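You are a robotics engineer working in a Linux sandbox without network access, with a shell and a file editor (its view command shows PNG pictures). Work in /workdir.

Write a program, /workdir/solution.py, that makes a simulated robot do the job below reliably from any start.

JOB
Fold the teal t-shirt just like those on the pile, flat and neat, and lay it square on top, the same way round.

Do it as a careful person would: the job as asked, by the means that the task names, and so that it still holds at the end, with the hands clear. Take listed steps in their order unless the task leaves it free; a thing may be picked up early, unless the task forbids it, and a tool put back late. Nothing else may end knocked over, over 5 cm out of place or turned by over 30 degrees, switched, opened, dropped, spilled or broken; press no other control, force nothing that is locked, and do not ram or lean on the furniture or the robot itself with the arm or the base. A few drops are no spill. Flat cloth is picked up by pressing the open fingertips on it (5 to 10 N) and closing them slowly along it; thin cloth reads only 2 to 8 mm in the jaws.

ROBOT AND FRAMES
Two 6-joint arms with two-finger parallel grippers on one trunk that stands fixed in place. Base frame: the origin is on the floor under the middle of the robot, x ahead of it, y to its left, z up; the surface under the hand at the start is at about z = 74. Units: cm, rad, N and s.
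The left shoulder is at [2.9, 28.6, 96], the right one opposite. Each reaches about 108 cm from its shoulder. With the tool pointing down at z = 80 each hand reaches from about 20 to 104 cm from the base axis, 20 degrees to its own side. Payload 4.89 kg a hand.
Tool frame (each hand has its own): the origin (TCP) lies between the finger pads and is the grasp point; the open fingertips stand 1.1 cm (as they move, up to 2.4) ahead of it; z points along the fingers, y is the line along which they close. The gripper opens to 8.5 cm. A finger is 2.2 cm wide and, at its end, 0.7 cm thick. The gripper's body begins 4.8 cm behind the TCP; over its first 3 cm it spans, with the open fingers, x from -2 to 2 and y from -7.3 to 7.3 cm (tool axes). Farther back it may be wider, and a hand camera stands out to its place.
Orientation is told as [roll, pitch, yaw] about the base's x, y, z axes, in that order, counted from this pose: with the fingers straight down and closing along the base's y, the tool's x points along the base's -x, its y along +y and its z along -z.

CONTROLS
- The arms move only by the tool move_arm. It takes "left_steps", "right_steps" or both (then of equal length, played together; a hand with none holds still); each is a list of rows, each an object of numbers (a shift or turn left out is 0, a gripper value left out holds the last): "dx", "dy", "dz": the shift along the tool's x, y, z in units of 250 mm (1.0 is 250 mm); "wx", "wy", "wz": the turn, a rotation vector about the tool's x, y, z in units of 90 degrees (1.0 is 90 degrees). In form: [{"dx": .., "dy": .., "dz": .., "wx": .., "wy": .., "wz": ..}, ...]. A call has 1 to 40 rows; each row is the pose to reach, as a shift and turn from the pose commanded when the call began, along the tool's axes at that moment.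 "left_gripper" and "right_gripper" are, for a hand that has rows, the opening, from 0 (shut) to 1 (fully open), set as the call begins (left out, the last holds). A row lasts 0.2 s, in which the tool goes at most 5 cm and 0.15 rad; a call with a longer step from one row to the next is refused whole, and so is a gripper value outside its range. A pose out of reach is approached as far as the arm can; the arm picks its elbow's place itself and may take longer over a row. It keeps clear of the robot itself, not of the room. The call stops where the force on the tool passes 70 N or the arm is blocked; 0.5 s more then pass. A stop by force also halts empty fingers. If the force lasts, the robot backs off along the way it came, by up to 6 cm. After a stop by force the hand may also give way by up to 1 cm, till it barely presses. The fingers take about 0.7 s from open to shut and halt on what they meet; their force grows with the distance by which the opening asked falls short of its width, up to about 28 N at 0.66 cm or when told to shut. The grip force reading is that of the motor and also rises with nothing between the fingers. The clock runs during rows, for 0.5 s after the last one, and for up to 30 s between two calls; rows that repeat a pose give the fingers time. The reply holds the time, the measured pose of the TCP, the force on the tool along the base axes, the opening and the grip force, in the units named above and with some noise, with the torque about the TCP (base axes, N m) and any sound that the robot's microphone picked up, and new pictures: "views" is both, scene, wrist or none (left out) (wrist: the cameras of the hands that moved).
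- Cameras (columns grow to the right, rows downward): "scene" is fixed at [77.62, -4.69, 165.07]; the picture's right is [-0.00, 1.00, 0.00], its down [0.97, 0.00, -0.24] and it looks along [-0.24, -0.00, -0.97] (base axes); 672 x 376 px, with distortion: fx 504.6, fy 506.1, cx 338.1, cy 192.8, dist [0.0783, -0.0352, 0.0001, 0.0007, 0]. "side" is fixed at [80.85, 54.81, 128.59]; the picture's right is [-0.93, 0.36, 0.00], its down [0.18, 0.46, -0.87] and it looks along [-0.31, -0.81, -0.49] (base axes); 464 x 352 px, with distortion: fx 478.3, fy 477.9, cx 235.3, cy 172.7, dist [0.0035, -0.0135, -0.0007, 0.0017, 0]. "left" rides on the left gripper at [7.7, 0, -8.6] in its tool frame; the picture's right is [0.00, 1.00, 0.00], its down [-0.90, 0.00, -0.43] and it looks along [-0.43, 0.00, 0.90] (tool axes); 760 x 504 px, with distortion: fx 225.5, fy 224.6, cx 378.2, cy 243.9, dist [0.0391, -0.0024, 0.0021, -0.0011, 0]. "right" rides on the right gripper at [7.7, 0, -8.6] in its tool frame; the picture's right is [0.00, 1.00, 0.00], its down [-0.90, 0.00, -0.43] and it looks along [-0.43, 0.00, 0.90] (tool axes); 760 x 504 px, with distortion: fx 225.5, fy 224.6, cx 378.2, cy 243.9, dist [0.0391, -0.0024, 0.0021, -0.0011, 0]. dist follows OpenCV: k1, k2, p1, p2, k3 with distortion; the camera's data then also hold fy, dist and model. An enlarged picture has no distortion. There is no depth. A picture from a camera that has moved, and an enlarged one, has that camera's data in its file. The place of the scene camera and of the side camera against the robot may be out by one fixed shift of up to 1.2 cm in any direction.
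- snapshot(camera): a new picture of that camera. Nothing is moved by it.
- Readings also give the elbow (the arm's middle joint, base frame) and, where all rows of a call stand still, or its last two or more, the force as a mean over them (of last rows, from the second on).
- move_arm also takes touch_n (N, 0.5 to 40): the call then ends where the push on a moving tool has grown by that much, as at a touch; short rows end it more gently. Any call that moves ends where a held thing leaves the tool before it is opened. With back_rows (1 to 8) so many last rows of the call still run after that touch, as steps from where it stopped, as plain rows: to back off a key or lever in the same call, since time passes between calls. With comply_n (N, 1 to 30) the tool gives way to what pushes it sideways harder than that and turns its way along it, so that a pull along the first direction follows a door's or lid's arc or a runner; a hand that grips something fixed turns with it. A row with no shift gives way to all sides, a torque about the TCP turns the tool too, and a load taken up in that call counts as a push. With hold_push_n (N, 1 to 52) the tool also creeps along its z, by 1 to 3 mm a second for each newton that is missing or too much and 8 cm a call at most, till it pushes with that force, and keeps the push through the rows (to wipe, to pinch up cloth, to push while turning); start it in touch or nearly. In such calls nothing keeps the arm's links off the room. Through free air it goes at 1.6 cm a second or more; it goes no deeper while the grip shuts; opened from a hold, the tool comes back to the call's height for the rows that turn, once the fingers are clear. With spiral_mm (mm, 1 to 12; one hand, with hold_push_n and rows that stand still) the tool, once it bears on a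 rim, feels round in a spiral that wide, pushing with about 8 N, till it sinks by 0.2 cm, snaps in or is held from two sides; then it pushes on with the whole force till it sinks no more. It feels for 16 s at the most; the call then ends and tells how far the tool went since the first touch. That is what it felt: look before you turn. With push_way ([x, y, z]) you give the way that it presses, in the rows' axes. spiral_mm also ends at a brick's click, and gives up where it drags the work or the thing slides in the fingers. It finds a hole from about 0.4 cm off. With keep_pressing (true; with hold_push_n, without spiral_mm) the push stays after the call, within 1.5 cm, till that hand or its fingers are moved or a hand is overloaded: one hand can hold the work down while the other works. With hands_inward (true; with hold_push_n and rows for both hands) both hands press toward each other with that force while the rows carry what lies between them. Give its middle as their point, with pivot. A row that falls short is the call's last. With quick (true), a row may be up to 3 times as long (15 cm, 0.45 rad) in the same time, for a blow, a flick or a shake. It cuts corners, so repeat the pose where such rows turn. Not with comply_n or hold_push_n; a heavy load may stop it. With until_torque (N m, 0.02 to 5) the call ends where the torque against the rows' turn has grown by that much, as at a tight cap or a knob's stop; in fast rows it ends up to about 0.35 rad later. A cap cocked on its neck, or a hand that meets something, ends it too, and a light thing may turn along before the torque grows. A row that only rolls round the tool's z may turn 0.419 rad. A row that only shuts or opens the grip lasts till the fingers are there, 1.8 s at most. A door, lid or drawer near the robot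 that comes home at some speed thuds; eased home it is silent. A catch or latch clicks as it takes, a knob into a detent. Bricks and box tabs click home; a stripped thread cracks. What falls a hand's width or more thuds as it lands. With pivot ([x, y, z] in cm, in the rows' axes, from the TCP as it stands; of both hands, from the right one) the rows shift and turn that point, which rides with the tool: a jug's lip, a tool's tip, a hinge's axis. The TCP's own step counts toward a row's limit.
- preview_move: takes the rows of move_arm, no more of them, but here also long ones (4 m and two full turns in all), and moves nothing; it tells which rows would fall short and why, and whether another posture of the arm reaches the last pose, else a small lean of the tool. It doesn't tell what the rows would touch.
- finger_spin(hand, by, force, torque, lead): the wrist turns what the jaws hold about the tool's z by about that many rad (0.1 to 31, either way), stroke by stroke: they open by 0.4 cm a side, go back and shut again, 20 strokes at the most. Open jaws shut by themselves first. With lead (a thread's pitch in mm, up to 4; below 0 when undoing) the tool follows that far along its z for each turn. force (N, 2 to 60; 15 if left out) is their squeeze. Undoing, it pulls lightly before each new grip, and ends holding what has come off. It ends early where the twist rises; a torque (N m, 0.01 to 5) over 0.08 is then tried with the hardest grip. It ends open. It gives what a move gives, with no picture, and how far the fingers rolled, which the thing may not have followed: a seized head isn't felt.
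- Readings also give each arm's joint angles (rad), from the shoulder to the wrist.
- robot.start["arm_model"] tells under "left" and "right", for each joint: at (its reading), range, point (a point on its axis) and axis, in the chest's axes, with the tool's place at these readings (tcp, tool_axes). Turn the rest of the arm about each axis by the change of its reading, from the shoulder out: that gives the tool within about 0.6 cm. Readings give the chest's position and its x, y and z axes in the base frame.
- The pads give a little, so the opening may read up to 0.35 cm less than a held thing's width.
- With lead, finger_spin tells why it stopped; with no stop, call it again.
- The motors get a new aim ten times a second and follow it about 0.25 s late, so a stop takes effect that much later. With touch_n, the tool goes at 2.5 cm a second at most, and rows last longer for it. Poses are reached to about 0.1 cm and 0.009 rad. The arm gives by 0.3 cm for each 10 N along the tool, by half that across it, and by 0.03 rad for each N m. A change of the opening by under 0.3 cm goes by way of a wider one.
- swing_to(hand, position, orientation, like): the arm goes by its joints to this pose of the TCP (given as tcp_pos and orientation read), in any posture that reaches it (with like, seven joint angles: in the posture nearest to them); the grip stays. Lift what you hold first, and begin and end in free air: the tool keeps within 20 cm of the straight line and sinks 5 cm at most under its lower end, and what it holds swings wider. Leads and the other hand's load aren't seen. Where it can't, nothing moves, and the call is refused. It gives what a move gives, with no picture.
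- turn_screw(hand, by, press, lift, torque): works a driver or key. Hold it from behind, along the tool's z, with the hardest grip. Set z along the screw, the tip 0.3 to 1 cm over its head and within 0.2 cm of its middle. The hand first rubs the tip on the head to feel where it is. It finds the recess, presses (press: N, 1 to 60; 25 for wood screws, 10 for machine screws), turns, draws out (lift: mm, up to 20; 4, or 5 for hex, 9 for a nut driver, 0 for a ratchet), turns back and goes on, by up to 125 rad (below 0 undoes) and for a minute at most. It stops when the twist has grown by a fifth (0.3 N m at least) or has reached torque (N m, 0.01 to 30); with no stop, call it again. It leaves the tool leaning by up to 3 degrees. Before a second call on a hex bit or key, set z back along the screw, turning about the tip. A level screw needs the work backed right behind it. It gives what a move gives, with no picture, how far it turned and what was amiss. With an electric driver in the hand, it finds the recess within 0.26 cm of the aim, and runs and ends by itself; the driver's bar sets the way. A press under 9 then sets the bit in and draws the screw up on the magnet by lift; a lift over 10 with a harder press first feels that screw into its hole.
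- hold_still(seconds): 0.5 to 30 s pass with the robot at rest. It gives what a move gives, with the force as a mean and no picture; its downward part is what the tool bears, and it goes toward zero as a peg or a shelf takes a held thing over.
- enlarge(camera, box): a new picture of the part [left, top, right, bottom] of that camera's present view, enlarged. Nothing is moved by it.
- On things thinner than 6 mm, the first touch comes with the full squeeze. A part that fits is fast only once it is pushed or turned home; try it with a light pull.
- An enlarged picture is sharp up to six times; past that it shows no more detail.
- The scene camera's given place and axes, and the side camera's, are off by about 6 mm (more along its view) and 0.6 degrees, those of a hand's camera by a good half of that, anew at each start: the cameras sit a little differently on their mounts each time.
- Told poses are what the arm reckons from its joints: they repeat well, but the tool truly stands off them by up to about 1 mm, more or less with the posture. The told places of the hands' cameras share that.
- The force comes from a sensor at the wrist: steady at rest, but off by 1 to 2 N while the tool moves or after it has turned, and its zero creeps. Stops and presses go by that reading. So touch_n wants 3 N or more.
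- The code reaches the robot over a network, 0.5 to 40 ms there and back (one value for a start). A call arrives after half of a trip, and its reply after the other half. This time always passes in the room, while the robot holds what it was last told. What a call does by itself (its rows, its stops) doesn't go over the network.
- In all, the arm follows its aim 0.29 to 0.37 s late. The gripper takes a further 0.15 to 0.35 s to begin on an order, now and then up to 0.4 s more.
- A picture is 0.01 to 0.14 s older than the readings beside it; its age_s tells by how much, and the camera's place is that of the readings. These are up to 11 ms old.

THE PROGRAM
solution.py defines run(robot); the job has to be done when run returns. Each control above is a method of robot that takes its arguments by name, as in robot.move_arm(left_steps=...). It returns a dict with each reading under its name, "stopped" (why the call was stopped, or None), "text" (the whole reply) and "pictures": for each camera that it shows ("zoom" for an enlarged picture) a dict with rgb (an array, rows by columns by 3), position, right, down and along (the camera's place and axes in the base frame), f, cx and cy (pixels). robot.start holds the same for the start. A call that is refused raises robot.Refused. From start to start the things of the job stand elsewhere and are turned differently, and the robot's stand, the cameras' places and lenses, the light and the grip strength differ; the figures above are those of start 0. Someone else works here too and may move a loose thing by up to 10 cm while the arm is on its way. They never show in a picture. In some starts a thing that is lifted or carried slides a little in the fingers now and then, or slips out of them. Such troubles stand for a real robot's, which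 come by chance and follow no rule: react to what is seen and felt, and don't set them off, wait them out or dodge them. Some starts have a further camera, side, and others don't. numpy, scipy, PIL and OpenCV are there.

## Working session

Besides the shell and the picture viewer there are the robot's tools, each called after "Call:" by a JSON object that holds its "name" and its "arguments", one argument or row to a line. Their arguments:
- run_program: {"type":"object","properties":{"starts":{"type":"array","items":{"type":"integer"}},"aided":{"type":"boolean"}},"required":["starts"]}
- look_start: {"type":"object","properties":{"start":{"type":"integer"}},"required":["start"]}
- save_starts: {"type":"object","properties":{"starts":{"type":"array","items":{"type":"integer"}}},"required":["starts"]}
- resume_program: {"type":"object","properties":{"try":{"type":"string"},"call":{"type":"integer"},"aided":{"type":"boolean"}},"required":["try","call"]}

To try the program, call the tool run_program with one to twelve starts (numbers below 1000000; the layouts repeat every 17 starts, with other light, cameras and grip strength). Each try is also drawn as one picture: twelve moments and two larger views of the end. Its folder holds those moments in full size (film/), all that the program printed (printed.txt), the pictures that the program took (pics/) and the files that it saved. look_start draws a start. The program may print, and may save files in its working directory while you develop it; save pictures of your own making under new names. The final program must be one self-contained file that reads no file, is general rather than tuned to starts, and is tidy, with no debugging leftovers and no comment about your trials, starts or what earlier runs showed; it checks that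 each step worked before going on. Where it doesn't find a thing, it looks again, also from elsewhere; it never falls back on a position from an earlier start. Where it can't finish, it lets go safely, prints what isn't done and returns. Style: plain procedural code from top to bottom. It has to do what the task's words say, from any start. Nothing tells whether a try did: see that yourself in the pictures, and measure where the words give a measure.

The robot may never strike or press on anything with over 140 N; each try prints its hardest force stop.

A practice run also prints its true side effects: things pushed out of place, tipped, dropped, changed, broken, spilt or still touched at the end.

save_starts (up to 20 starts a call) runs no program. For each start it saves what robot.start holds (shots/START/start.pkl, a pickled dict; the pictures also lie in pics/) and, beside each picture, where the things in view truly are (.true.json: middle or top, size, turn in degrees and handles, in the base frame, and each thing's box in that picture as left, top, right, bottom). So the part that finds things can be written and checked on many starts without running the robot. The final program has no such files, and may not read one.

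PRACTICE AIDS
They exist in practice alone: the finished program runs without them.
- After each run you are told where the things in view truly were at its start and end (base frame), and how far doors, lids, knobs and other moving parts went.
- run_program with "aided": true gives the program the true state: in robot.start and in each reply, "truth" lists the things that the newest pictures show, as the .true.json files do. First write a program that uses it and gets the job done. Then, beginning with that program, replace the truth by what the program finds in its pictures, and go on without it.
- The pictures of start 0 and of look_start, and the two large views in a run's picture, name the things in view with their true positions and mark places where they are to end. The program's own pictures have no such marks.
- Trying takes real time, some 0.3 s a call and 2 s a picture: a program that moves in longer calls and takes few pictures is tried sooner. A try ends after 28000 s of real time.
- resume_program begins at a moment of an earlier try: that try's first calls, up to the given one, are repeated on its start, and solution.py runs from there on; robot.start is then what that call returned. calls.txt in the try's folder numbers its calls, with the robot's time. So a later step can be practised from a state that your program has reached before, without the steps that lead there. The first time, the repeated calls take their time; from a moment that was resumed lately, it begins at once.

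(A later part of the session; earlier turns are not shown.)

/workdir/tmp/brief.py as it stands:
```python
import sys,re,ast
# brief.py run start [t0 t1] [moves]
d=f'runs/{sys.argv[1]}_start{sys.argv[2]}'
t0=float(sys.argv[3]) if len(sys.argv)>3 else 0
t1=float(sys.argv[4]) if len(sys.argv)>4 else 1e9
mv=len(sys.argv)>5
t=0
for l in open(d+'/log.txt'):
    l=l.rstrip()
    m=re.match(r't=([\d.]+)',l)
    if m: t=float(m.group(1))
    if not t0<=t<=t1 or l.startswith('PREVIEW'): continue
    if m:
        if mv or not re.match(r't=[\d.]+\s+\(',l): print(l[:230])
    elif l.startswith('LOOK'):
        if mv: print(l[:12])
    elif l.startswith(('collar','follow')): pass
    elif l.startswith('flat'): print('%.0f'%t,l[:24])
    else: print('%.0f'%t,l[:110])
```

View /workdir/tmp/a.png

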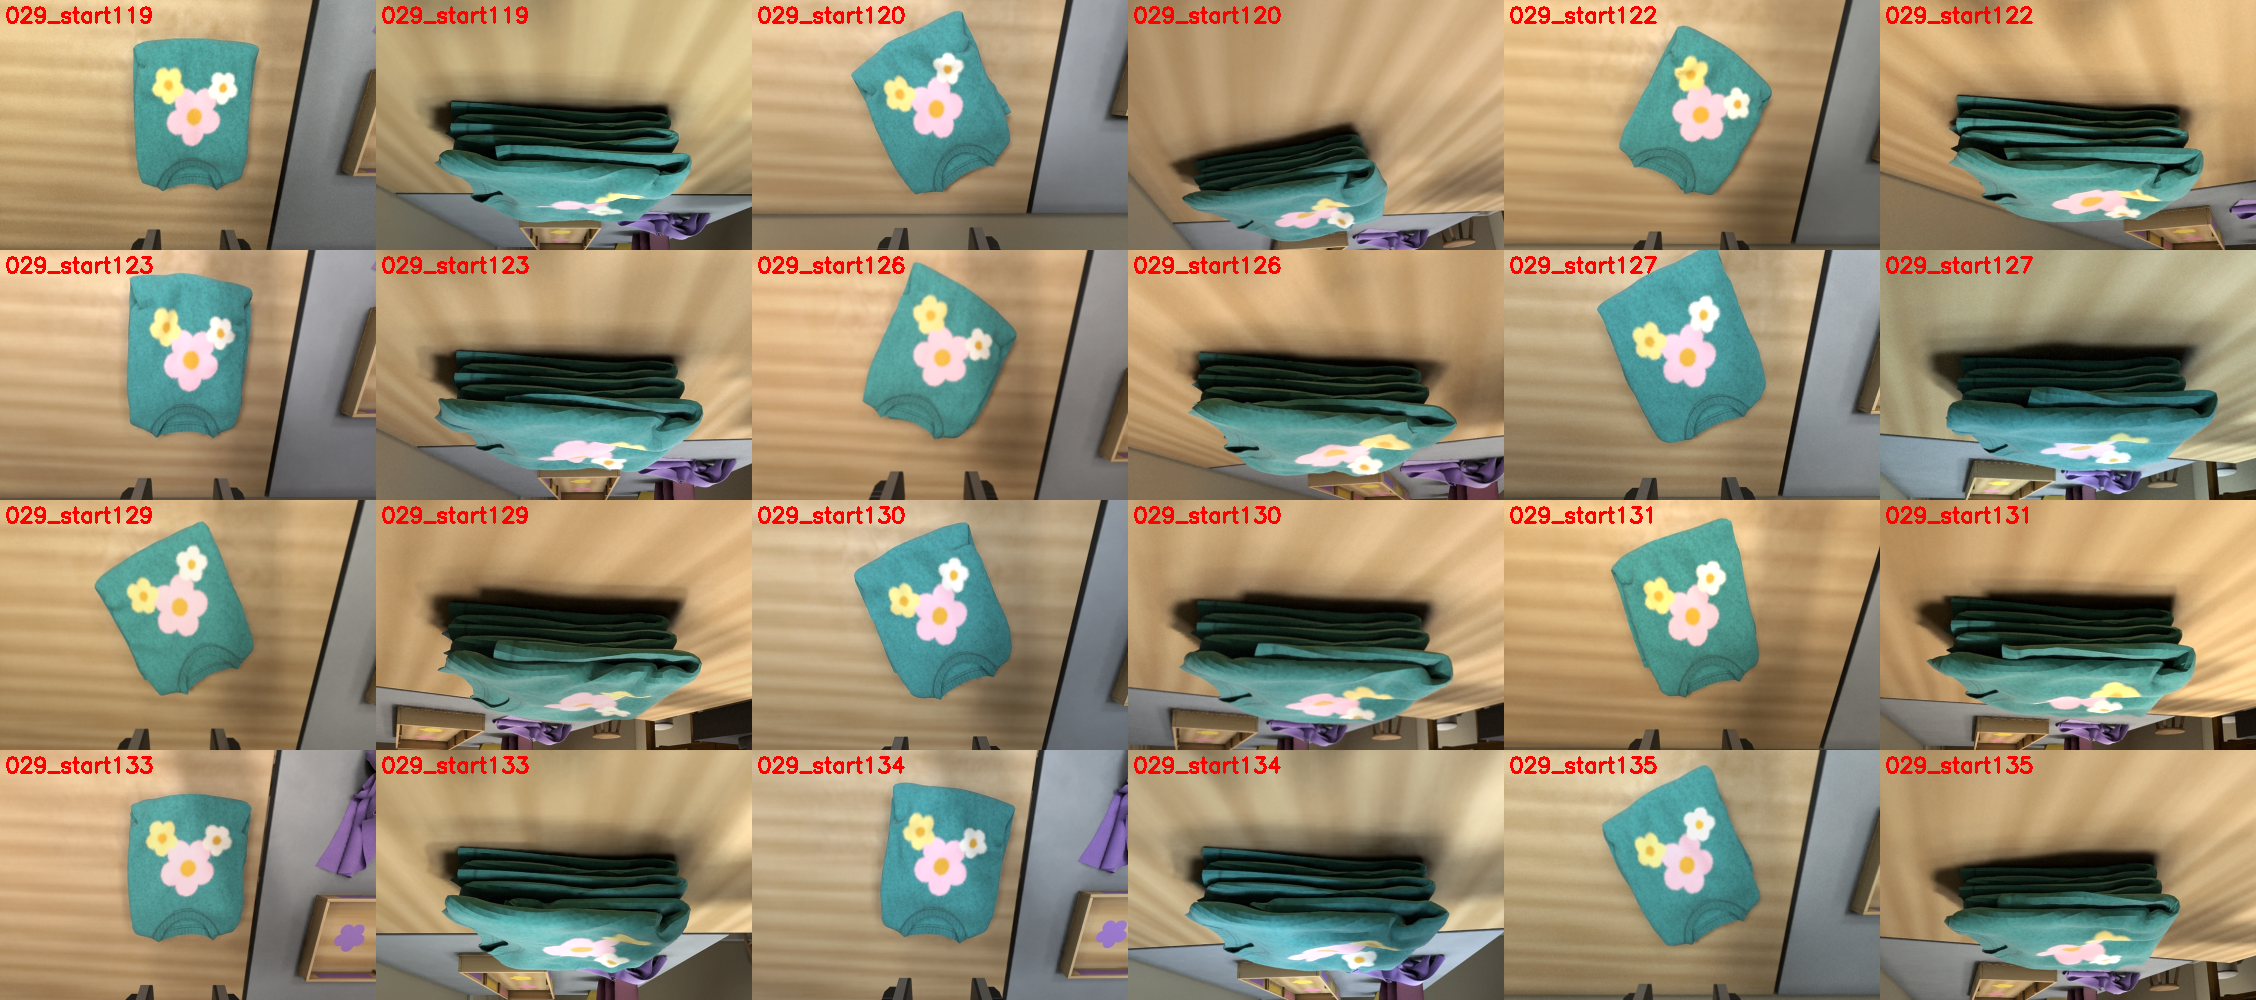

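```bash
cd /workdir && wc prog.py && sed -n 1,420p prog.py
```

```text
 1009  5780 46403 prog.py
"""Spread the teal t-shirt face down, fold it like those on the pile and lay it on top.

Lengths are in cm. A frame on the table is (origin, across, up): "up" points from a
shirt's hem to its collar. Heights are those of the fingertips above the table.
"""
import cv2
import numpy as np
from scipy import ndimage
from scipy.optimize import least_squares
from scipy.spatial.transform import Rotation

TABLE = 74.0
FINGERTIP = 2.4
OPEN_FINGERTIP = 1.1
FULL_OPENING = 8.5
CAMERA_OFFSET = 7.7
BODY_WIDTH = 31.6
SHIRT_LENGTH = 42.0
COLLAR_WIDTH = 10.8
RIGHT_REACH = 109.3
SLANT = 0.6
BITE = 2.6
TIME_LIMIT = 1200
QUARTER = np.pi / 2
DOWN = np.diag([-1.0, 1.0, -1.0])
SIDE = {'left': 1, 'right': -1}
OTHER = {'left': 'right', 'right': 'left'}
ARM_BASE = {'left': np.array([6.0, 42.0]), 'right': np.array([6.0, -42.0])}

PIXELS_PER_CM = 4
MAP_CORNER = np.array([15.0, -50.0])
MAP_SHAPE = (90 * PIXELS_PER_CM, 120 * PIXELS_PER_CM)
MAP_XY = MAP_CORNER + np.moveaxis(np.indices(MAP_SHAPE), 0, -1) / PIXELS_PER_CM

readings = {}
aim = {}
pile = {}
missed = []
camera_error = {'left': np.zeros(2), 'right': np.zeros(2)}
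V = {}  #DEV


def log(*a):  #DEV
    with open('log.txt', 'a') as f:  #DEV
        print(*[np.round(x, 2).tolist() if isinstance(x, (np.ndarray, float)) else x for x in a], file=f)  #DEV


# ---------------------------------------------------------------- geometry

def unit(vector):
    return vector / max(np.linalg.norm(vector), 1e-9)


def left_of(vector):
    return np.stack([-vector[..., 1], vector[..., 0]], -1)


def jaw_yaw(direction, near=0.0):
    """The yaw nearest to `near` at which the jaws close along `direction`."""
    yaw = np.arctan2(direction[1], direction[0]) - QUARTER
    return near + (yaw - near + QUARTER) % np.pi - QUARTER


def to_table(frame, across, up):
    return frame[0] + across * frame[1] + up * frame[2]


def to_frame(frame, points):
    return (points - frame[0]) @ frame[1], (points - frame[0]) @ frame[2]


def tool_axes(yaw=0.0, lean=(0, 0)):
    """Fingers down, turned by yaw, then leant by a vector (rad) toward where they point."""
    tilt = Rotation.from_rotvec([lean[1], -lean[0], 0])
    return (tilt * Rotation.from_euler('z', yaw)).as_matrix() @ DOWN


def tip_at(xy, height, yaw=0.0, lean=(0, 0)):
    axes = tool_axes(yaw, lean)
    return np.array([xy[0], xy[1], TABLE + height]) - FINGERTIP * axes[:, 2], axes


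def tip_xy(hand):
    position, axes = aim[hand]
    return (position + FINGERTIP * axes[:, 2])[:2]


def hand_yaw(hand):
    closing = aim[hand][1][:, 1]
    return np.arctan2(-closing[0], closing[1])


# ---------------------------------------------------------------- moving

def measured_pose(hand):
    turn = Rotation.from_euler('xyz', readings[hand + '_orientation']).as_matrix()
    return np.array(readings[hand + '_tcp_pos'], float), turn @ DOWN


def sample_ways(ways, step):
    """Cut the hands' way points into equally many poses, each short enough for a row."""
    poses = {hand: [aim[hand]] for hand in ways}
    for i in range(max(len(way) for way in ways.values())):
        legs = {}
        for hand, way in ways.items():
            position, axes = poses[hand][-1]
            goal, goal_axes = way[min(i, len(way) - 1)]
            legs[hand] = position, axes, goal - position, Rotation.from_matrix(axes.T @ goal_axes).as_rotvec()
        count = int(max(max(np.linalg.norm(leg[2]) / step, np.linalg.norm(leg[3]) / 0.14) for leg in legs.values())) + 1
        for hand, (position, axes, shift, turn) in legs.items():
            for part in np.arange(1, count + 1) / count:
                poses[hand].append((position + shift * part, axes @ Rotation.from_rotvec(turn * part).as_matrix()))
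    return {hand: way[1:] for hand, way in poses.items()}


def rows_for(hand, poses):
    origin, origin_axes = aim[hand]
    rows = []
    last_turn = np.zeros(3)
    for position, axes in poses:
        turn = Rotation.from_matrix(origin_axes.T @ axes).as_rotvec()
        if np.linalg.norm(turn - last_turn) > 3:
            turn *= 1 - 2 * np.pi / np.linalg.norm(turn)
        last_turn = turn
        values = np.r_[origin_axes.T @ (position - origin) / 25, turn / QUARTER]
        rows.append(dict(zip(('dx', 'dy', 'dz', 'wx', 'wy', 'wz'), values.tolist())))
    return rows


def move(robot, ways, opening=None, step=4.6, **options):
    """Take the hands through their way points together; True if nothing stopped them."""
    poses = sample_ways(ways, step)
    for first in range(0, len(next(iter(poses.values()))), 40):
        arguments = dict(options)
        for hand in ways:
            arguments[hand + '_steps'] = rows_for(hand, poses[hand][first:first + 40])
            if opening is not None:
                arguments[hand + '_gripper'] = opening / FULL_OPENING
        readings.update(robot.move_arm(**arguments))
        log('t=%.1f' % readings['clock'], (readings['stopped'] or '')[:70], *[l[:200] for l in readings['text'].split('\n') if 'reach' in l or 'short' in l or 'sound' in l], *[(h[0], readings[h + '_tcp_pos'], readings[h + '_contact_force'], readings[h + '_opening'], readings[h + '_finger_force']) for h in ways])  #DEV
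        for hand in ways:
            aim[hand] = poses[hand][first:first + 40][-1]
            if readings['stopped'] or np.linalg.norm(measured_pose(hand)[0] - aim[hand][0]) > 1.5:
                aim[hand] = measured_pose(hand)
        if readings['stopped']:
            return False
    return True


def within_reach(robot, ways):
    poses = sample_ways(ways, 4.6)
    reply = robot.preview_move(**{hand + '_steps': rows_for(hand, poses[hand]) for hand in ways})
    log('PREVIEW', {k: v for k, v in reply.items() if k != 'truth' and k != 'pictures'})  #DEV
    return 'short by' not in reply['text']


def holds(hand):
    return 0.07 < readings[hand + '_opening'] < 2.5 and readings[hand + '_finger_force'] > 1.5


def shifted(hand, by):
    return aim[hand][0] + by, aim[hand][1]


def let_go(robot, hands, opening=3.5):
    move(robot, {hand: [aim[hand]] for hand in hands}, opening)


def way_off_the_cloth(hand, aside=0.0):
    """Draw the fingers back along themselves, then up and, if asked, to the hand's own side."""
    rise = max(0.0, TABLE + 14 - aim[hand][0][2])
    back = -min(rise, 3) * aim[hand][1][:, 2]
    return [shifted(hand, back), shifted(hand, [back[0], back[1] + SIDE[hand] * aside, rise])] if rise else []


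def go_above(robot, goals, **options):
    """Take empty hands to poses in free air. Crossed hands part first; one that is hemmed in backs out."""
    aside = max(0.0, 9 - (tip_xy('left')[1] - tip_xy('right')[1]) / 2) if len(goals) == 2 else 0.0
    move(robot, {hand: way_off_the_cloth(hand, aside) + [goal, goal] for hand, goal in goals.items()}, 3.5, **options)
    hemmed_in = [hand for hand, goal in goals.items() if np.linalg.norm(aim[hand][0] - goal[0]) > 3]
    for hand in hemmed_in:
        move(robot, {hand: [shifted(hand, [5, 5 * SIDE[hand], 8])]})
    if hemmed_in:
        move(robot, {hand: [goal] for hand, goal in goals.items()}, **options)


def feel_height(robot, place, at_most):
    """Touch what lies at this place with the left hand; returns its height."""
    go_above(robot, {'left': tip_at(place, at_most + 8)})
    move(robot, {'left': [tip_at(place, at_most)]})
    move(robot, {'left': [tip_at(place, 0)]}, step=0.3, touch_n=3)
    return readings['left_tcp_pos'][2] - FINGERTIP - TABLE


def pinch(robot, grips, opening=3.5, height=-0.2, inward=(0, 0)):
    """Press the open fingertips on the cloth and close them. grips: hand -> (place, yaw).

    With `inward`, the finger on that side stands still, so the rest of the cloth stays put.
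    """
    def pressing(hand, level):
        place, yaw = grips[hand]
        outward = place - ARM_BASE[hand]
        sideways = np.array([np.cos(yaw), np.sin(yaw)])
        lean = np.clip((np.linalg.norm(outward) - 86) / 25, 0, 0.6)
        return tip_at(place, level + 0.8 * lean, yaw, lean * np.sign(sideways @ outward) * sideways)

    log('PINCH', *[(h, np.round(g[0], 1).tolist(), round(float(g[1]), 2)) for h, g in grips.items()])  #DEV
    if any(way_off_the_cloth(hand) for hand in grips):
        go_above(robot, {hand: pressing(hand, height + 14) for hand in grips})
    levels = dict.fromkeys(grips, height)
    ways = {hand: [pressing(hand, height + above) for above in (9, 2.2, 1, 0.4, 0)] for hand in grips}
    if not move(robot, ways, opening):
        return False
    for _ in range(3):
        light = [hand for hand in grips if readings[hand + '_contact_force'][2] < 3]
        for hand in light:
            levels[hand] -= 0.2
        if light:
            move(robot, {hand: [pressing(hand, levels[hand])] for hand in light})
    move(robot, {hand: [shifted(hand, np.r_[inward, 0] * opening / 2)] for hand in grips}, 0, step=1)
    if all(holds(hand) for hand in grips):
        return True
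    let_go(robot, grips)
    return False


def carry(robot, ways, step=4.6):
    """Move hands that hold the cloth; True if they all arrive with it."""
    return move(robot, ways, 0, step) and all(holds(hand) for hand in ways)


# ---------------------------------------------------------------- seeing

def project(picture, points):
    offset = points - np.array(picture['position'])
    depth = np.maximum(offset @ np.array(picture['along']), 1e-3)
    x = offset @ np.array(picture['right']) / depth
    y = offset @ np.array(picture['down']) / depth
    k1, k2, p1, p2, k3 = picture['dist']
    r2 = np.minimum(x * x + y * y, 5)
    radial = 1 + k1 * r2 + k2 * r2 ** 2 + k3 * r2 ** 3
    column = (x * radial + 2 * p1 * x * y + p2 * (r2 + 2 * x * x)) * picture['f'] + picture['cx']
    row = (y * radial + p1 * (r2 + 2 * y * y) + 2 * p2 * x * y) * picture['fy'] + picture['cy']
    return np.clip(column, -9, 9999).astype(np.float32), np.clip(row, -9, 9999).astype(np.float32)


def teal_map(pictures, height):
    """Where the hand cameras see teal, on a level map at this height above the table."""
    total = np.zeros(MAP_SHAPE)
    count = np.zeros(MAP_SHAPE)
    for picture in pictures:
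        column, row = project(picture, np.dstack([MAP_XY, np.full(MAP_SHAPE, TABLE + height)]))
        rgb = cv2.remap(np.ascontiguousarray(picture['rgb']), column, row, cv2.INTER_LINEAR).astype(float)
        rows, columns = picture['rgb'].shape[:2]
        above_fingers = row < picture['cy'] + 34 + 0.6 * np.maximum(0, abs(column - picture['cx']) - 95)
        seen = (column > 1) & (column < columns - 2) & (row > 1) & (row < rows - 2) & above_fingers
        total += seen * (rgb[..., 1] - rgb[..., 0]) / (rgb[..., 1] + rgb[..., 0] + 12)
        count += seen
    return ndimage.binary_opening(total / np.maximum(count, 1) > 0.13, np.ones((3, 3))).astype(np.uint8)


def patches(teal):
    """The shirt-sized teal patches, largest first, each with its outline running anticlockwise."""
    found = []
    for contour in cv2.findContours(teal, cv2.RETR_EXTERNAL, cv2.CHAIN_APPROX_NONE)[0]:
        area = cv2.contourArea(contour) / PIXELS_PER_CM ** 2
        if area < 120:
            continue
        inside = cv2.drawContours(np.zeros_like(teal), [contour], -1, 1, -1)
        hull = cv2.drawContours(np.zeros_like(teal), [cv2.convexHull(contour)], -1, 1, -1)
        outline = ndimage.gaussian_filter1d(MAP_CORNER + contour[:, 0, ::-1] / PIXELS_PER_CM, 1, axis=0, mode='wrap')
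        if cv2.contourArea(outline.astype(np.float32), True) < 0:
            outline = outline[::-1]
        way = np.r_[0, np.cumsum(np.linalg.norm(np.diff(outline, axis=0), axis=1))]
        outline = np.stack([np.interp(np.arange(0, way[-1], 0.5), way, column) for column in outline.T], 1)
        depth = ndimage.distance_transform_edt(inside) - ndimage.distance_transform_edt(1 - inside) + 0.5 - inside
        found.append({'area': area, 'outline': outline, 'depth': depth / PIXELS_PER_CM,
                      'middle': MAP_XY[hull > 0].mean(0), 'holes': MAP_XY[inside > teal],
                      'print': MAP_XY[ndimage.binary_opening(hull > teal, iterations=5)]})
    return sorted(found, key=lambda patch: -patch['area'])


def depth_at(patch, points):
    """How far inside the patch's outline the points lie."""
    return ndimage.map_coordinates(patch['depth'], np.moveaxis((points - MAP_CORNER) * PIXELS_PER_CM, -1, 0),
                                   order=1, mode='nearest')


def area_of(points):
    return len(points) / PIXELS_PER_CM ** 2


def as_folded(patch):
    """Centre, collar direction and size of a patch that looks like a folded shirt, print up."""
    corners = cv2.boxPoints(cv2.minAreaRect(patch['outline'].astype(np.float32))).astype(float)
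    across, up = sorted((corners[1] - corners[0], corners[2] - corners[1]), key=np.linalg.norm)
    width, length = np.linalg.norm(across), np.linalg.norm(up)
    hull_area = cv2.contourArea(cv2.convexHull(patch['outline'].astype(np.float32)))
    if not (14 < width < 26 and 19 < length < 31 and hull_area > 0.85 * width * length and area_of(patch['print']) > 45):
        return None
    centre = corners.mean(0)
    flowers = patch['print'].mean(0)
    up = unit(up * np.sign(up @ (centre - flowers)))
    return {'frame': (centre, left_of(up), up), 'width': width, 'length': length, 'flowers': flowers,
            'print tip': ((patch['print'] - centre) @ up).max(), 'print area': area_of(patch['print'])}


def find_pile(pictures, height):
    folded = [as_folded(patch) for patch in patches(teal_map(pictures, height))]
    return next((found for found in folded if found), None)


def find_shirt(pictures, height=0.3):
    """The largest teal patch that is not the pile, whose place is followed if it has been moved."""
    teal = teal_map(pictures, height)
    seen = find_pile(pictures, pile['height'])
    if seen and len(patches(teal)) > 1 and np.linalg.norm(seen['flowers'] - pile['flowers']) > 3:
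        pile['frame'] = pile['frame'][0] + seen['flowers'] - pile['flowers'], *pile['frame'][1:]
        pile['flowers'] = seen['flowers']
        log('PILE MOVED', pile['frame'][0])  #DEV
    teal[off_the_pile(MAP_XY) < 1.5] = 0
    return next(iter(patches(teal)), None)


def take_pictures(robot, goals):
    readings['pictures'] = {}
    go_above(robot, goals, views='wrist')
    log('LOOK', readings['clock'], [[t.get(k) for k in ('centre', 'own_corners', 'neck', 'top_z', 'corners')] for t in readings.get('truth') or [] if t['name'] == 'teal t-shirt'], [(t['centre'], t['yaw']) for t in readings.get('truth') or [] if 'folded' in t['name']])  #DEV
    pictures = []
    for hand in goals:
        if hand in readings['pictures']:
            picture = readings['pictures'][hand]
            ahead, aside = camera_error[hand]
            right = np.array(picture['right'])
            pictures.append(dict(picture, position=picture['position'] - ahead * np.cross(right, [0, 0, 1]) - aside * right))
    return pictures


def overview(robot, hands=SIDE, lean=0.0):
    return take_pictures(robot, {hand: tip_at((52, 15 * SIDE[hand]), 40, 0, (lean, 0)) for hand in hands})


def find_hem(patch):
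    """The frame at the middle of a straight edge with two sides, a body's width apart, square to it."""
    starts = patch['outline'][:, None]
    ends = np.roll(starts, -40, 0)
    along = (ends - starts) / np.maximum(np.linalg.norm(ends - starts, axis=-1, keepdims=True), 1e-3)
    frames = (starts + ends) / 2, along, left_of(along)
    edge = depth_at(patch, to_table(frames, np.linspace(-11, 11, 9)[:, None], 0))
    left, right = (depth_at(patch, to_table(frames, side * BODY_WIDTH / 2, np.linspace(4, 12, 5)[:, None]))
                   for side in (1, -1))
    facing_the_robot = 1 - along[:, 0, 1]
    misfit = 2 * abs(edge).mean(1) + (abs(left + right) / 2 + abs(left - right) / 4).mean(1) + 0.5 * facing_the_robot
    middle, across, up = (part[np.argmin(misfit), 0] for part in frames)
    log('hem', float(misfit.min()), middle, up, patch['area'])  #DEV
    return (middle, across * np.sign(across[1]), up) if misfit.min() < 1.8 and patch['area'] > 800 else None


def side_reach(patch, frame, levels):
    """How far the outline reaches to the frame's two sides at these levels."""
    across, up = to_frame(frame, patch['outline'])
    bands = [np.r_[0, across[abs(up - level) < 1]] for level in levels]
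    return np.array([band.max() for band in bands]), np.array([-band.min() for band in bands])


def find_collar(patch, hem):
    """The middle between the collar's two points, or None if they don't show."""
    across, up = to_frame(hem, patch['outline'])
    left, right = (patch['outline'][np.argmax(up + 0.3 * abs(across) - 99 * (side * across < 0))] for side in (1, -1))
    log('collar', np.array(to_frame(hem, left)), np.array(to_frame(hem, right)))  #DEV
    return (left + right) / 2 if abs(np.linalg.norm(left - right) - COLLAR_WIDTH) < 1.5 else None


def as_flat(patch, hem):
    """The frame, at the middle of the hem, of a shirt that lies spread out with its collar nearest."""
    length = to_frame(hem, patch['outline'])[1].max()
    levels = np.arange(3, 20, 4)
    left, right = side_reach(patch, hem, levels)
    slant, middle = np.polyfit(levels, (left - right) / 2, 1)
    origin, collar = to_table(hem, middle, 0), find_collar(patch, hem)
    axis = unit(hem[2] + slant * hem[1] if collar is None else collar - origin)
    shoulders = np.ravel(side_reach(patch, hem, [length - 5]))
    log('flat', length, float(slant), float(axis @ hem[1]), left, right, shoulders, patch['area'], area_of(patch['holes']))  #DEV
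    square = abs(axis @ hem[1]) < 0.12 and axis[0] < -0.9 and shoulders.min() > 10
    whole = SHIRT_LENGTH - 3.5 < length < SHIRT_LENGTH + 3 and (left + right).min() > BODY_WIDTH - 2.5
    return (origin, -left_of(axis), axis) if square and whole and patch['area'] > 1200 else None


def tip_grip(patch, tip, inset=1.5):
    """A place just inside this tip of the outline, and the direction from the tip into the cloth."""
    near = MAP_XY[(patch['depth'] > 0) & (np.linalg.norm(MAP_XY - tip, axis=-1) < 4)]
    inward = unit(near.mean(0) - tip)
    return tip + inset * inward, inward


def outermost(patch, frame, side, slope, low, high):
    """The place 1 cm inside the outline, between two levels, that lies farthest out to this side."""
    points = MAP_XY[patch['depth'] > 1]
    across, up = to_frame(frame, points)
    return points[np.argmax(np.where((up > low) & (up < high), side * across + slope * up, -np.inf))]


def farthest(patch, point):
    return patch['outline'][np.argmax(np.linalg.norm(patch['outline'] - point, axis=1))]


def follow(frame, points, patch):
    """The frame, shifted and turned if these outline points, which ride on it, no longer fit the outline."""
    across, up = (values[:, None] for values in to_frame(frame, points))

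    def moved(change):
        turn = Rotation.from_euler('z', change[2] / 20).as_matrix()[:2, :2]
        return frame[0] + change[:2], turn @ frame[1], turn @ frame[2]

    fit = least_squares(lambda change: depth_at(patch, to_table(moved(change - 10), across, up)),
                        np.full(3, 10.0), loss='soft_l1', f_scale=0.3, diff_step=0.01)
    log('follow', fit.x - 10, float(abs(fit.fun).mean()))  #DEV
    return moved(fit.x - 10) if np.linalg.norm(fit.x - 10) > 1 else frame
```

```bash
cd /workdir && python3 tmp/brief.py 029 123 0 45 m; python3 tmp/brief.py 029 126 0 45 m
```

```text
t=1.9  ('l', [51.29, 14.94, 116.29], [0.6, 1.2, -0.7], 3.57, 0.0) ('r', [51.28, -14.98, 116.29], [0.6, 1.0, -0.1], 3.57, 0.0)
LOOK 1.9 [[[
t=4.9  ('l', [75.2, 44.3, 90.82], [-0.1, -0.1, 0.5], 3.57, 0.1)
t=6.0  ('l', [75.23, 44.3, 82.92], [0.7, 0.3, 1.0], 3.57, 0.0)
t=8.6 stopped in row 10 (left hand): the force on the tool changed by as muc ('l', [75.23, 44.31, 80.45], [-0.2, -0.6, -0.6], 3.57, 0.0)
t=10.8  ('l', [78.21, 44.13, 110.47], [-0.5, -0.1, -1.2], 3.57, 0.1)
LOOK 10.8 [[
11 PILE [75.98, 45.58] -97.51 18.3 21.95 4.05 [-0.12, -4.62]
11 variant 4 [-0.22, -0.12, 0.49] {'attempts': 1, 'limit': 250}
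t=13.6  ('l', [51.45, 14.84, 116.27], [0.4, 0.6, -1.7], 3.57, 0.0) ('r', [51.27, -15.0, 116.3], [0.0, 0.8, -0.2], 3.57, 0.1)
LOOK 13.6 [[
t=17.1  ('l', [76.04, 37.85, 110.39], [1.7, 1.9, -3.1], 3.57, 0.1) ('r', [73.78, -2.68, 110.39], [0.7, -2.5, -5.6], 3.57, 0.0)
LOOK 17.1 [[
t=20.8  right hand out of reach, approached as far as the arm can: row 15 (row 15: joint 3 at its end (1 is at the shoulder); short by 0.8 cm and 0.14 rad) ('l', [76.03, 47.78, 110.41], [-1.2, -1.4, 0.0], 3.57, 0.1) ('r', [73.63, 
t=22.2 stopped in row 3 (left hand): the arm was blocked; the commanded pose  ('l', [79.65, 51.59, 116.95], [-1.6, -1.0, -0.6], 3.57, 0.0)
t=24.0  right hand out of reach, approached as far as the arm can: row 1 (row 1: joint 3 at its end (1 is at the shoulder); short by 3.2 cm and 0.0 rad) ('r', [73.88, 6.21, 110.41], [0.1, 0.6, 0.9], 3.57, 0.1)
t=24.9 stopped in row 3 (left hand): the arm was blocked; the commanded pose  right hand out of reach, approached as far as the arm can: row 2 (row 2: joint 3 at its end (1 is at the shoulder); short by 0.9 cm and 0.14 rad) ('l', 
LOOK 24.9 [[
t=28.9  ('l', [52.0, 15.08, 116.38], [0.0, -0.1, -1.0], 3.57, 0.1) ('r', [51.94, -15.04, 116.48], [-0.2, 0.0, -0.2], 3.57, 0.0)
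LOOK 28.9 [[
t=30.5  ('l', [51.25, 15.02, 116.31], [0.8, 0.5, -1.0], 3.57, 0.0) ('r', [51.19, -15.0, 116.34], [0.4, 0.8, -0.6], 3.57, 0.0)
LOOK 30.5 [[
30 hem 8.17 [80.1, 8.66] [-0.8, -0.6] 269.16
t=33.1  ('l', [82.38, 4.16, 104.32], [-0.4, 0.4, -1.0], 3.57, 0.0) ('r', [44.9, -35.99, 104.47], [-0.1, 0.7, 0.2], 3.57, 0.0)
LOOK 33.1 [[
33 end [9.2, -6.64] [-0.75, 0.66]
33 PINCH ('left', [83.2, 0.2], -0.72)
t=36.1  ('l', [83.15, 0.38, 76.56], [-0.1, 1.8, 4.9], 5.28, 0.9)
t=39.2  ('l', [83.2, 0.24, 76.9], [0.4, 0.1, 10.8], 0.6, 27.4)
t=1.7  ('l', [51.3, 15.0, 116.29], [-0.8, 0.4, -0.7], 3.55, 0.0) ('r', [51.29, -15.01, 116.25], [0.4, -0.8, -0.7], 3.55, 0.0)
LOOK 1.7 [[[
t=4.5  ('l', [65.31, 39.48, 90.88], [-0.7, -0.8, -0.8], 3.55, 0.1)
t=5.6  ('l', [65.33, 39.48, 82.92], [-0.1, -0.1, -0.8], 3.55, 0.1)
t=8.2 stopped in row 11 (left hand): the force on the tool changed by as muc ('l', [65.28, 39.48, 80.34], [-0.2, -0.7, 0.0], 3.55, 0.1)
t=10.7  ('l', [68.34, 39.38, 110.37], [-0.8, -0.8, -0.4], 3.55, 0.0)
LOOK 10.7 [[
11 PILE [66.06, 40.84] -114.16 17.87 21.66 3.94 [-0.21, -4.6]
11 variant 7 [-0.54, -0.06, -0.16] {'attempts': 1, 'limit': 250}
t=13.1  ('l', [51.41, 14.81, 116.3], [-1.2, 0.7, -0.2], 3.55, 0.1) ('r', [51.3, -15.01, 116.25], [0.1, -0.7, -0.2], 3.55, 0.0)
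LOOK 13.1 [[
t=16.5  ('l', [66.12, 33.01, 110.41], [-2.9, 0.3, -0.8], 3.55, 0.1) ('r', [73.44, -2.42, 110.38], [0.0, -0.5, -0.3], 3.55, 0.0)
LOOK 16.5 [[
t=20.2  right hand out of reach, approached as far as the arm can: row 15 (row 15: joint 3 at its end (1 is at the shoulder); short by 0.5 cm and 0.07 rad) ('l', [66.07, 43.11, 110.45], [0.1, 0.0, -0.3], 3.55, 0.1) ('r', [73.33, 7
t=21.5  ('l', [71.01, 48.08, 118.48], [0.1, -0.7, 0.4], 3.55, 0.0)
t=22.4  right hand out of reach, approached as far as the arm can: row 1 (row 1: joint 3 at its end (1 is at the shoulder); short by 3.0 cm and 0.0 rad) ('r', [73.53, 6.73, 110.66], [0.6, -0.3, 0.2], 3.55, 0.1)
t=23.5  right hand out of reach, approached as far as the arm can: row 2 (row 2: joint 3 at its end (1 is at the shoulder); short by 0.8 cm and 0.122 rad) ('l', [69.98, 48.2, 116.67], [0.9, 0.0, 1.0], 3.55, 0.1) ('r', [73.28, 7.34
LOOK 23.5 [[
t=26.4  ('l', [51.81, 15.05, 116.36], [-0.3, 0.5, -0.1], 3.55, 0.1) ('r', [52.07, -15.01, 116.43], [0.6, -0.3, -0.3], 3.55, 0.1)
LOOK 26.4 [[
t=28.0  ('l', [51.15, 15.07, 116.19], [-1.6, -0.1, -0.1], 3.55, 0.1) ('r', [51.3, -15.0, 116.37], [0.7, -1.2, -0.2], 3.55, 0.1)
LOOK 28.0 [[
28 hem 8.07 [79.14, 9.0] [-0.78, -0.63] 236.59
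t=30.6  ('l', [81.68, 4.33, 104.28], [-1.0, 0.8, -0.1], 3.55, 0.1) ('r', [44.98, -36.01, 104.49], [0.2, 0.2, 0.4], 3.55, 0.1)
LOOK 30.6 [[
31 end [9.09, -6.49] [-0.74, 0.67]
31 PINCH ('left', [82.8, 0.3], -0.74)
t=33.6  ('l', [82.59, 0.32, 76.5], [-2.0, 1.1, 4.1], 5.28, 0.7)
t=36.5  ('l', [82.62, 0.26, 76.8], [-2.8, -0.8, 10.1], 0.64, 15.5)
t=43.8  ('l', [38.94, 24.11, 79.83], [1.3, -0.7, 0.6], 0.51, 26.5)
```

```bash
cd /workdir && sed -n 420,720p prog.py
```

```text
# ---------------------------------------------------------------- finding the pile

def survey(robot):
    """Find the pile, looking from other angles if need be, then feel its height and measure it."""
    for lean in (0.3, 0.0, 0.5):
        pictures = overview(robot, lean=lean)
        for height in (4.0, 8.0):
            pile.update(find_pile(pictures, height) or {}, slid=0.0)
            if 'frame' not in pile:
                continue
            touched = pile['frame'][0]
            pile['height'] = feel_height(robot, touched, height + 2.5)
            if measure_pile(robot) and np.linalg.norm(pile['frame'][0] - touched) < 5:
                return True
            pile.clear()
            break
    return False


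def look_at_pile(robot):
    return take_pictures(robot, {'left': tip_at(pile['frame'][0] + [3, 0], pile['height'] + 30)})


def measure_pile(robot):
    """Measure the pile from straight above, following it if it has been moved."""
    for _ in range(3):
        expected = pile['frame'][0]
        pictures = look_at_pile(robot)
        top, sides = find_pile(pictures, pile['height']), find_pile(pictures, pile['height'] / 2)
        if not (top and sides):
            pile.update(find_pile(overview(robot, lean=0.3), pile['height']) or {})
            continue
        pile.update(top, frame=sides['frame'], width=sides['width'], length=sides['length'])
        log('PILE', pile['frame'][0], float(np.degrees(np.arctan2(*pile['frame'][2][::-1])) - 90), pile['width'], pile['length'], pile['height'], np.array(to_frame(pile['frame'], pile['flowers'])))  #DEV
        if np.linalg.norm(pile['frame'][0] - expected) < 3:
            return True
    return False


def calibrate_cameras(robot):
    """Turn each hand half a turn about its camera above something teal, which seems to shift by twice the camera's error."""
    shirt = find_shirt(overview(robot, lean=0.3))
    if shirt is None:
        return
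    places = {'left': pile['frame'][0], 'right': shirt['middle'] - [V.get('cal_back', 2), 0]}
    views = [take_pictures(robot, {hand: tip_at(place + [0, CAMERA_OFFSET * way], V.get('cal_h', 34), QUARTER * way)
                                   for hand, place in places.items()}) for way in (-1, 1)]
    if not all(len(pictures) == 2 for pictures in views):
        return
    for hand, first, second in zip(places, *views):
        below = np.linalg.norm(MAP_XY - places[hand], axis=-1) < 16
        before, after = (MAP_XY[below & (teal_map([picture], 3) > 0)] for picture in (first, second))
        if min(area_of(before), area_of(after)) > 100 and np.linalg.norm(first['position'] - second['position']) < 1:
            error = left_of(before.mean(0) - after.mean(0)) / 2
            log('CAL', hand, error, area_of(before), area_of(after), first['position'] - second['position'])  #DEV
            camera_error[hand] = error * (np.linalg.norm(error) < 1.2)


def off_the_pile(points):
    """How far these points lie outside the pile's outline."""
    across, up = to_frame(pile['frame'], points)
    return np.maximum(abs(across) - pile['width'] / 2, abs(up) - pile['length'] / 2)


def lane():
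    """The y along which a spread shirt stays clear of the pile."""
    corners = [to_table(pile['frame'], a * pile['width'] / 2, b * pile['length'] / 2) for a in (1, -1) for b in (1, -1)]
    return float(np.clip(min(corner[1] for corner in corners) - 23, -6, 0))


# ---------------------------------------------------------------- spreading the shirt

def parked(hand):
    return tip_at((45, 36 * SIDE[hand]), 28)


def park(robot, hand):
    if np.linalg.norm(aim[hand][0] - parked(hand)[0]) > 1:
        go_above(robot, {hand: parked(hand)})


def grip_an_end(robot, shirt):
    """The left hand takes the tip that sticks out farthest, seen from straight above if the shirt is a heap."""
    if shirt['area'] < 600:
        above = tip_at(shirt['middle'] + [7, -1], 28, 0, (0.2, -0.05))
        shirt = find_shirt(take_pictures(robot, {'left': above, 'right': parked('right')})[:1], 0.5)
        if shirt is None:
            return False
    park(robot, 'right')
    from_middle = np.linalg.norm(shirt['outline'] - shirt['middle'], axis=1)
    from_arm = np.linalg.norm(shirt['outline'] - ARM_BASE['left'], axis=1)
    awkward = (from_arm > 102) | (off_the_pile(shirt['outline']) < 5)
    for place in missed:
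        awkward |= np.linalg.norm(shirt['outline'] - place, axis=1) < 4
    if awkward.all():
        return False
    tip = shirt['outline'][np.argmax(from_middle + 0.3 * from_arm - 99 * awkward)]
    place, inward = tip_grip(shirt, tip, 2.3)
    log('end', tip - shirt['middle'], inward)  #DEV
    if pinch(robot, {'left': (place, jaw_yaw(left_of(inward), -0.4))}, 5.2):
        missed.clear()
        return True
    missed.append(tip)
    return False


def grip_on_the_pile(robot, near):
    """The left hand takes the shirt if it can feel it lying on the pile, as near as may be to this point."""
    across, up = to_frame(pile['frame'], near)
    place = to_table(pile['frame'], np.clip(across, -6, 6), np.clip(up, -8, 8))
    park(robot, 'right')
    top = feel_height(robot, place, pile['height'] + 9)
    if top > pile['height'] + 0.5:
        pinch(robot, {'left': (place, 0.0)}, 5.2, top - 0.4)


def drag_out(robot, hand):
    """Let the shirt hang from one hand, then draw it out across the table."""
    side = SIDE[hand]
    park(robot, OTHER[hand])
    yaw = np.clip(hand_yaw(hand) + 1.74 * side, -1.8, 1.8)
    return carry(robot, {hand: [shifted(hand, [0, 0, max(0.0, TABLE + 17 - aim[hand][0][2])]),
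                                tip_at((44, -14 * side), 48, yaw), tip_at((39, -20 * side), 44, yaw),
                                tip_at((39, -8 * side), 35, yaw), tip_at((39, 24 * side), 3.5, yaw)]})


def hold_level(half, yaws, x, height, lean=0.0):
    """Both hands side by side across the lane."""
    return {hand: tip_at((x, lane() + side * half), height, yaws[hand], (lean, 0)) for hand, side in SIDE.items()}


def carry_level(robot, half, yaws, way, step=4.6):
    return carry(robot, {hand: [hold_level(half, yaws, *point)[hand] for point in way] for hand in SIDE}, step)


def lift_and_stretch(robot, toward, x, height):
    """Lift what both hands hold to hang across the lane and pull it taut.

    Returns half the distance between the hands and their yaws, or None if a hold is lost.
    """
    left, right = tip_xy('left'), tip_xy('right')
    middle = (left + right) / 2
    half = np.linalg.norm(left - right) / 2 - 1
    slant = np.arctan2(right[0] - left[0], left[1] - right[1])
    yaws = {hand: hand_yaw(hand) - slant for hand in SIDE}
    goal = np.array([x, lane()])
    way = [(middle + 8 * toward, 0.4 * height, slant), ((middle + 8 * toward + goal) / 2, 0.85 * height, 0.6 * slant),
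           (goal, height, 0.2 * slant), (goal, height, 0.0)]
    ways = {hand: [tip_at(centre + side * half * np.array([-np.sin(turn), np.cos(turn)]), level, yaws[hand] + turn)
                   for centre, level, turn in way] for hand, side in SIDE.items()}
    if not carry(robot, ways):
        return None
    move(robot, {hand: [pose] for hand, pose in hold_level(min(half + 9, 28), yaws, x, height).items()}, touch_n=3)
    if not all(holds(hand) for hand in SIDE):
        return None
    return (tip_xy('left')[1] - tip_xy('right')[1]) / 2 - 0.5, yaws


def lay_toward_robot(robot):
    """Stretch the shirt between the hands and lay it down, so that what hung lowest lies farthest."""
    hold = lift_and_stretch(robot, np.zeros(2), 58, 38)
    return hold is not None and carry_level(robot, *hold, [(66, 32), (54, 20), (35, 2)])


def take_tip(robot, hand, shirt, tip):
    place, inward = tip_grip(shirt, tip, 1.5)
    slant = jaw_yaw(place - tip_xy(OTHER[hand]))
    return pinch(robot, {hand: (place, jaw_yaw(inward, slant - 0.3 * SIDE[hand]))}, 4.0)


def take_both_ends(robot, hand):
    """From one hand's hold, let the other take the tip that hangs lowest; returns that hand, or None."""
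    for attempt in range(2):
        free = OTHER[hand]
        if not drag_out(robot, hand):
            return None
        shirt = find_shirt(take_pictures(robot, {free: tip_at((46, 14 * SIDE[free]), 32)}))
        if shirt is None:
            return None
        tip = farthest(shirt, tip_xy(hand))
        log('tail', float(np.linalg.norm(tip - tip_xy(hand))))  #DEV
        if not take_tip(robot, free, shirt, tip):
            return None
        if attempt or np.linalg.norm(tip - tip_xy(hand)) > 38:
            return free
        let_go(robot, [hand])
        hand = free


def open_out(robot, free):
    """Work from any two tips toward holding both sleeves, which lays the hem bare.

    The hands take turns at changing to the tip that hung lowest on their side. A long and deep
    drape is one along the diagonal: its lowest tip is a sleeve, due to the hand nearer to it.
    """
    for _ in range(5):
        if not lay_toward_robot(robot):
            return
        left, right = tip_xy('left'), tip_xy('right')
        let_go(robot, [free])
        shirt = find_shirt(take_pictures(robot, {free: tip_at((52, 6 * SIDE[free]), 40)}))
        if shirt is None or find_hem(shirt):
            let_go(robot, SIDE)
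            return
        depth, aside = shirt['outline'][np.argmax(shirt['outline'][:, 0])] - (left + right) / 2
        log('drape', free, float(left[1] - right[1] + depth), float(aside))  #DEV
        if left[1] - right[1] + depth > 65.5 and aside * SIDE[free] < -3:
            if not take_tip(robot, free, shirt, farthest(shirt, tip_xy(OTHER[free]))):
                return
            free = OTHER[free]
            let_go(robot, [free])
        if not take_tip(robot, free, shirt, shirt['outline'][np.argmax(shirt['outline'] @ [1, 0.35 * SIDE[free]])]):
            return
        free = OTHER[free]


def lay_by_hem(robot, shirt, hem):
    """Hang the shirt by the corners of its hem and lay it down flat, collar nearest."""
    inward = hem[2]
    slant = np.arctan2(-hem[1][0], hem[1][1])
    across, up = to_frame(hem, shirt['outline'])
    grips = {}
    for hand, side in SIDE.items():
        out = min((side * across)[abs(up) < 2].max() - 1.8, BODY_WIDTH / 2 - 1.5)
        edge = up[abs(side * across - out) < 0.6].min()
        grips[hand] = to_table(hem, side * out, edge + 1.0), slant - side * QUARTER
    if not pinch(robot, grips):
        return
    hold = lift_and_stretch(robot, inward, 40, 44)
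    if hold and carry_level(robot, *hold, [(28, 41), (38, 31), (65, 4, -0.5), (69, 0.8, -0.5)], 4):
        let_go(robot, SIDE)


def spread(robot):
    """Work until the shirt lies flat and face down; returns its patch and frame, or None."""
    hem_tries = 0
    for _ in range(20):
        if readings['clock'] > V.get('limit', TIME_LIMIT):
            break
        holding = [hand for hand in SIDE if holds(hand)]
        if holding:
            if holding[1:]:
                let_go(robot, holding[1:])
            second = take_both_ends(robot, holding[0])
            if second:
                open_out(robot, second)
            hem_tries = 0
            continue
        shirt = find_shirt(overview(robot))
        if shirt is None or shirt['outline'][:, 0].max() > 76:
            shirt = find_shirt(overview(robot, lean=0.3))
        if shirt is None:
            grip_on_the_pile(robot, pile['frame'][0] + 3 * pile['frame'][2])
            continue
        hem = find_hem(shirt)
        frame = hem and as_flat(shirt, hem)
        if frame and area_of(shirt['holes']) < 15:
            return shirt, frame
        if frame:
            # Face up: start again from the sleeve on the other side.
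            park(robot, 'right')
            pinch(robot, {'left': (outermost(shirt, frame, -1, 0.25, 26, 35), jaw_yaw(frame[1]))}, 4)
        elif hem and hem_tries < 2:
            hem_tries += 1
            lay_by_hem(robot, shirt, hem)
        elif not grip_an_end(robot, shirt) and off_the_pile(shirt['outline']).min() < 2.5:
            grip_on_the_pile(robot, shirt['middle'])
    return None


# ---------------------------------------------------------------- folding

def look_flat(robot):
    shirt = find_shirt(overview(robot))
    hem = shirt and find_hem(shirt)
    frame = hem and as_flat(shirt, hem)
    return frame and (shirt, frame)


def draw_out_sleeves(robot, shirt, frame):
    """Pull the sleeves apart, which also smooths the collar and shoulders."""
    ends = {hand: outermost(shirt, frame, side, 0.3, 28, 34) for hand, side in SIDE.items()}
    yaw = jaw_yaw(frame[1])
    if not pinch(robot, {hand: (end, yaw) for hand, end in ends.items()}):
        return
    if carry(robot, {hand: [tip_at(end, 1.2, yaw)] for hand, end in ends.items()}):
        slack = {hand: max(25 - abs(to_frame(frame, end)[0]), 1.5) for hand, end in ends.items()}
        move(robot, {hand: [shifted(hand, np.r_[side * slack[hand] * frame[1], 0])] for hand, side in SIDE.items()},
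             touch_n=3)
    let_go(robot, SIDE)


def draw_out_hem(robot, shirt, frame):
    """Draw the shirt a little along the table by its hem, which pulls out ridges across it."""
    grips = {hand: (to_table(frame, side * (BODY_WIDTH / 2 - 1.8), 1.0), jaw_yaw(frame[2], -side * QUARTER))
             for hand, side in SIDE.items()}
    pull = SHIRT_LENGTH + V.get('drag', 2.0) - min(to_frame(frame, shirt['outline'])[1].max(), SHIRT_LENGTH - 1)
    if pinch(robot, grips):
        carry(robot, {hand: [tip_at(place - frame[2], 1.2, yaw), tip_at(place - pull * frame[2], 0.8, yaw)]
                      for hand, (place, yaw) in grips.items()}, 2)
```

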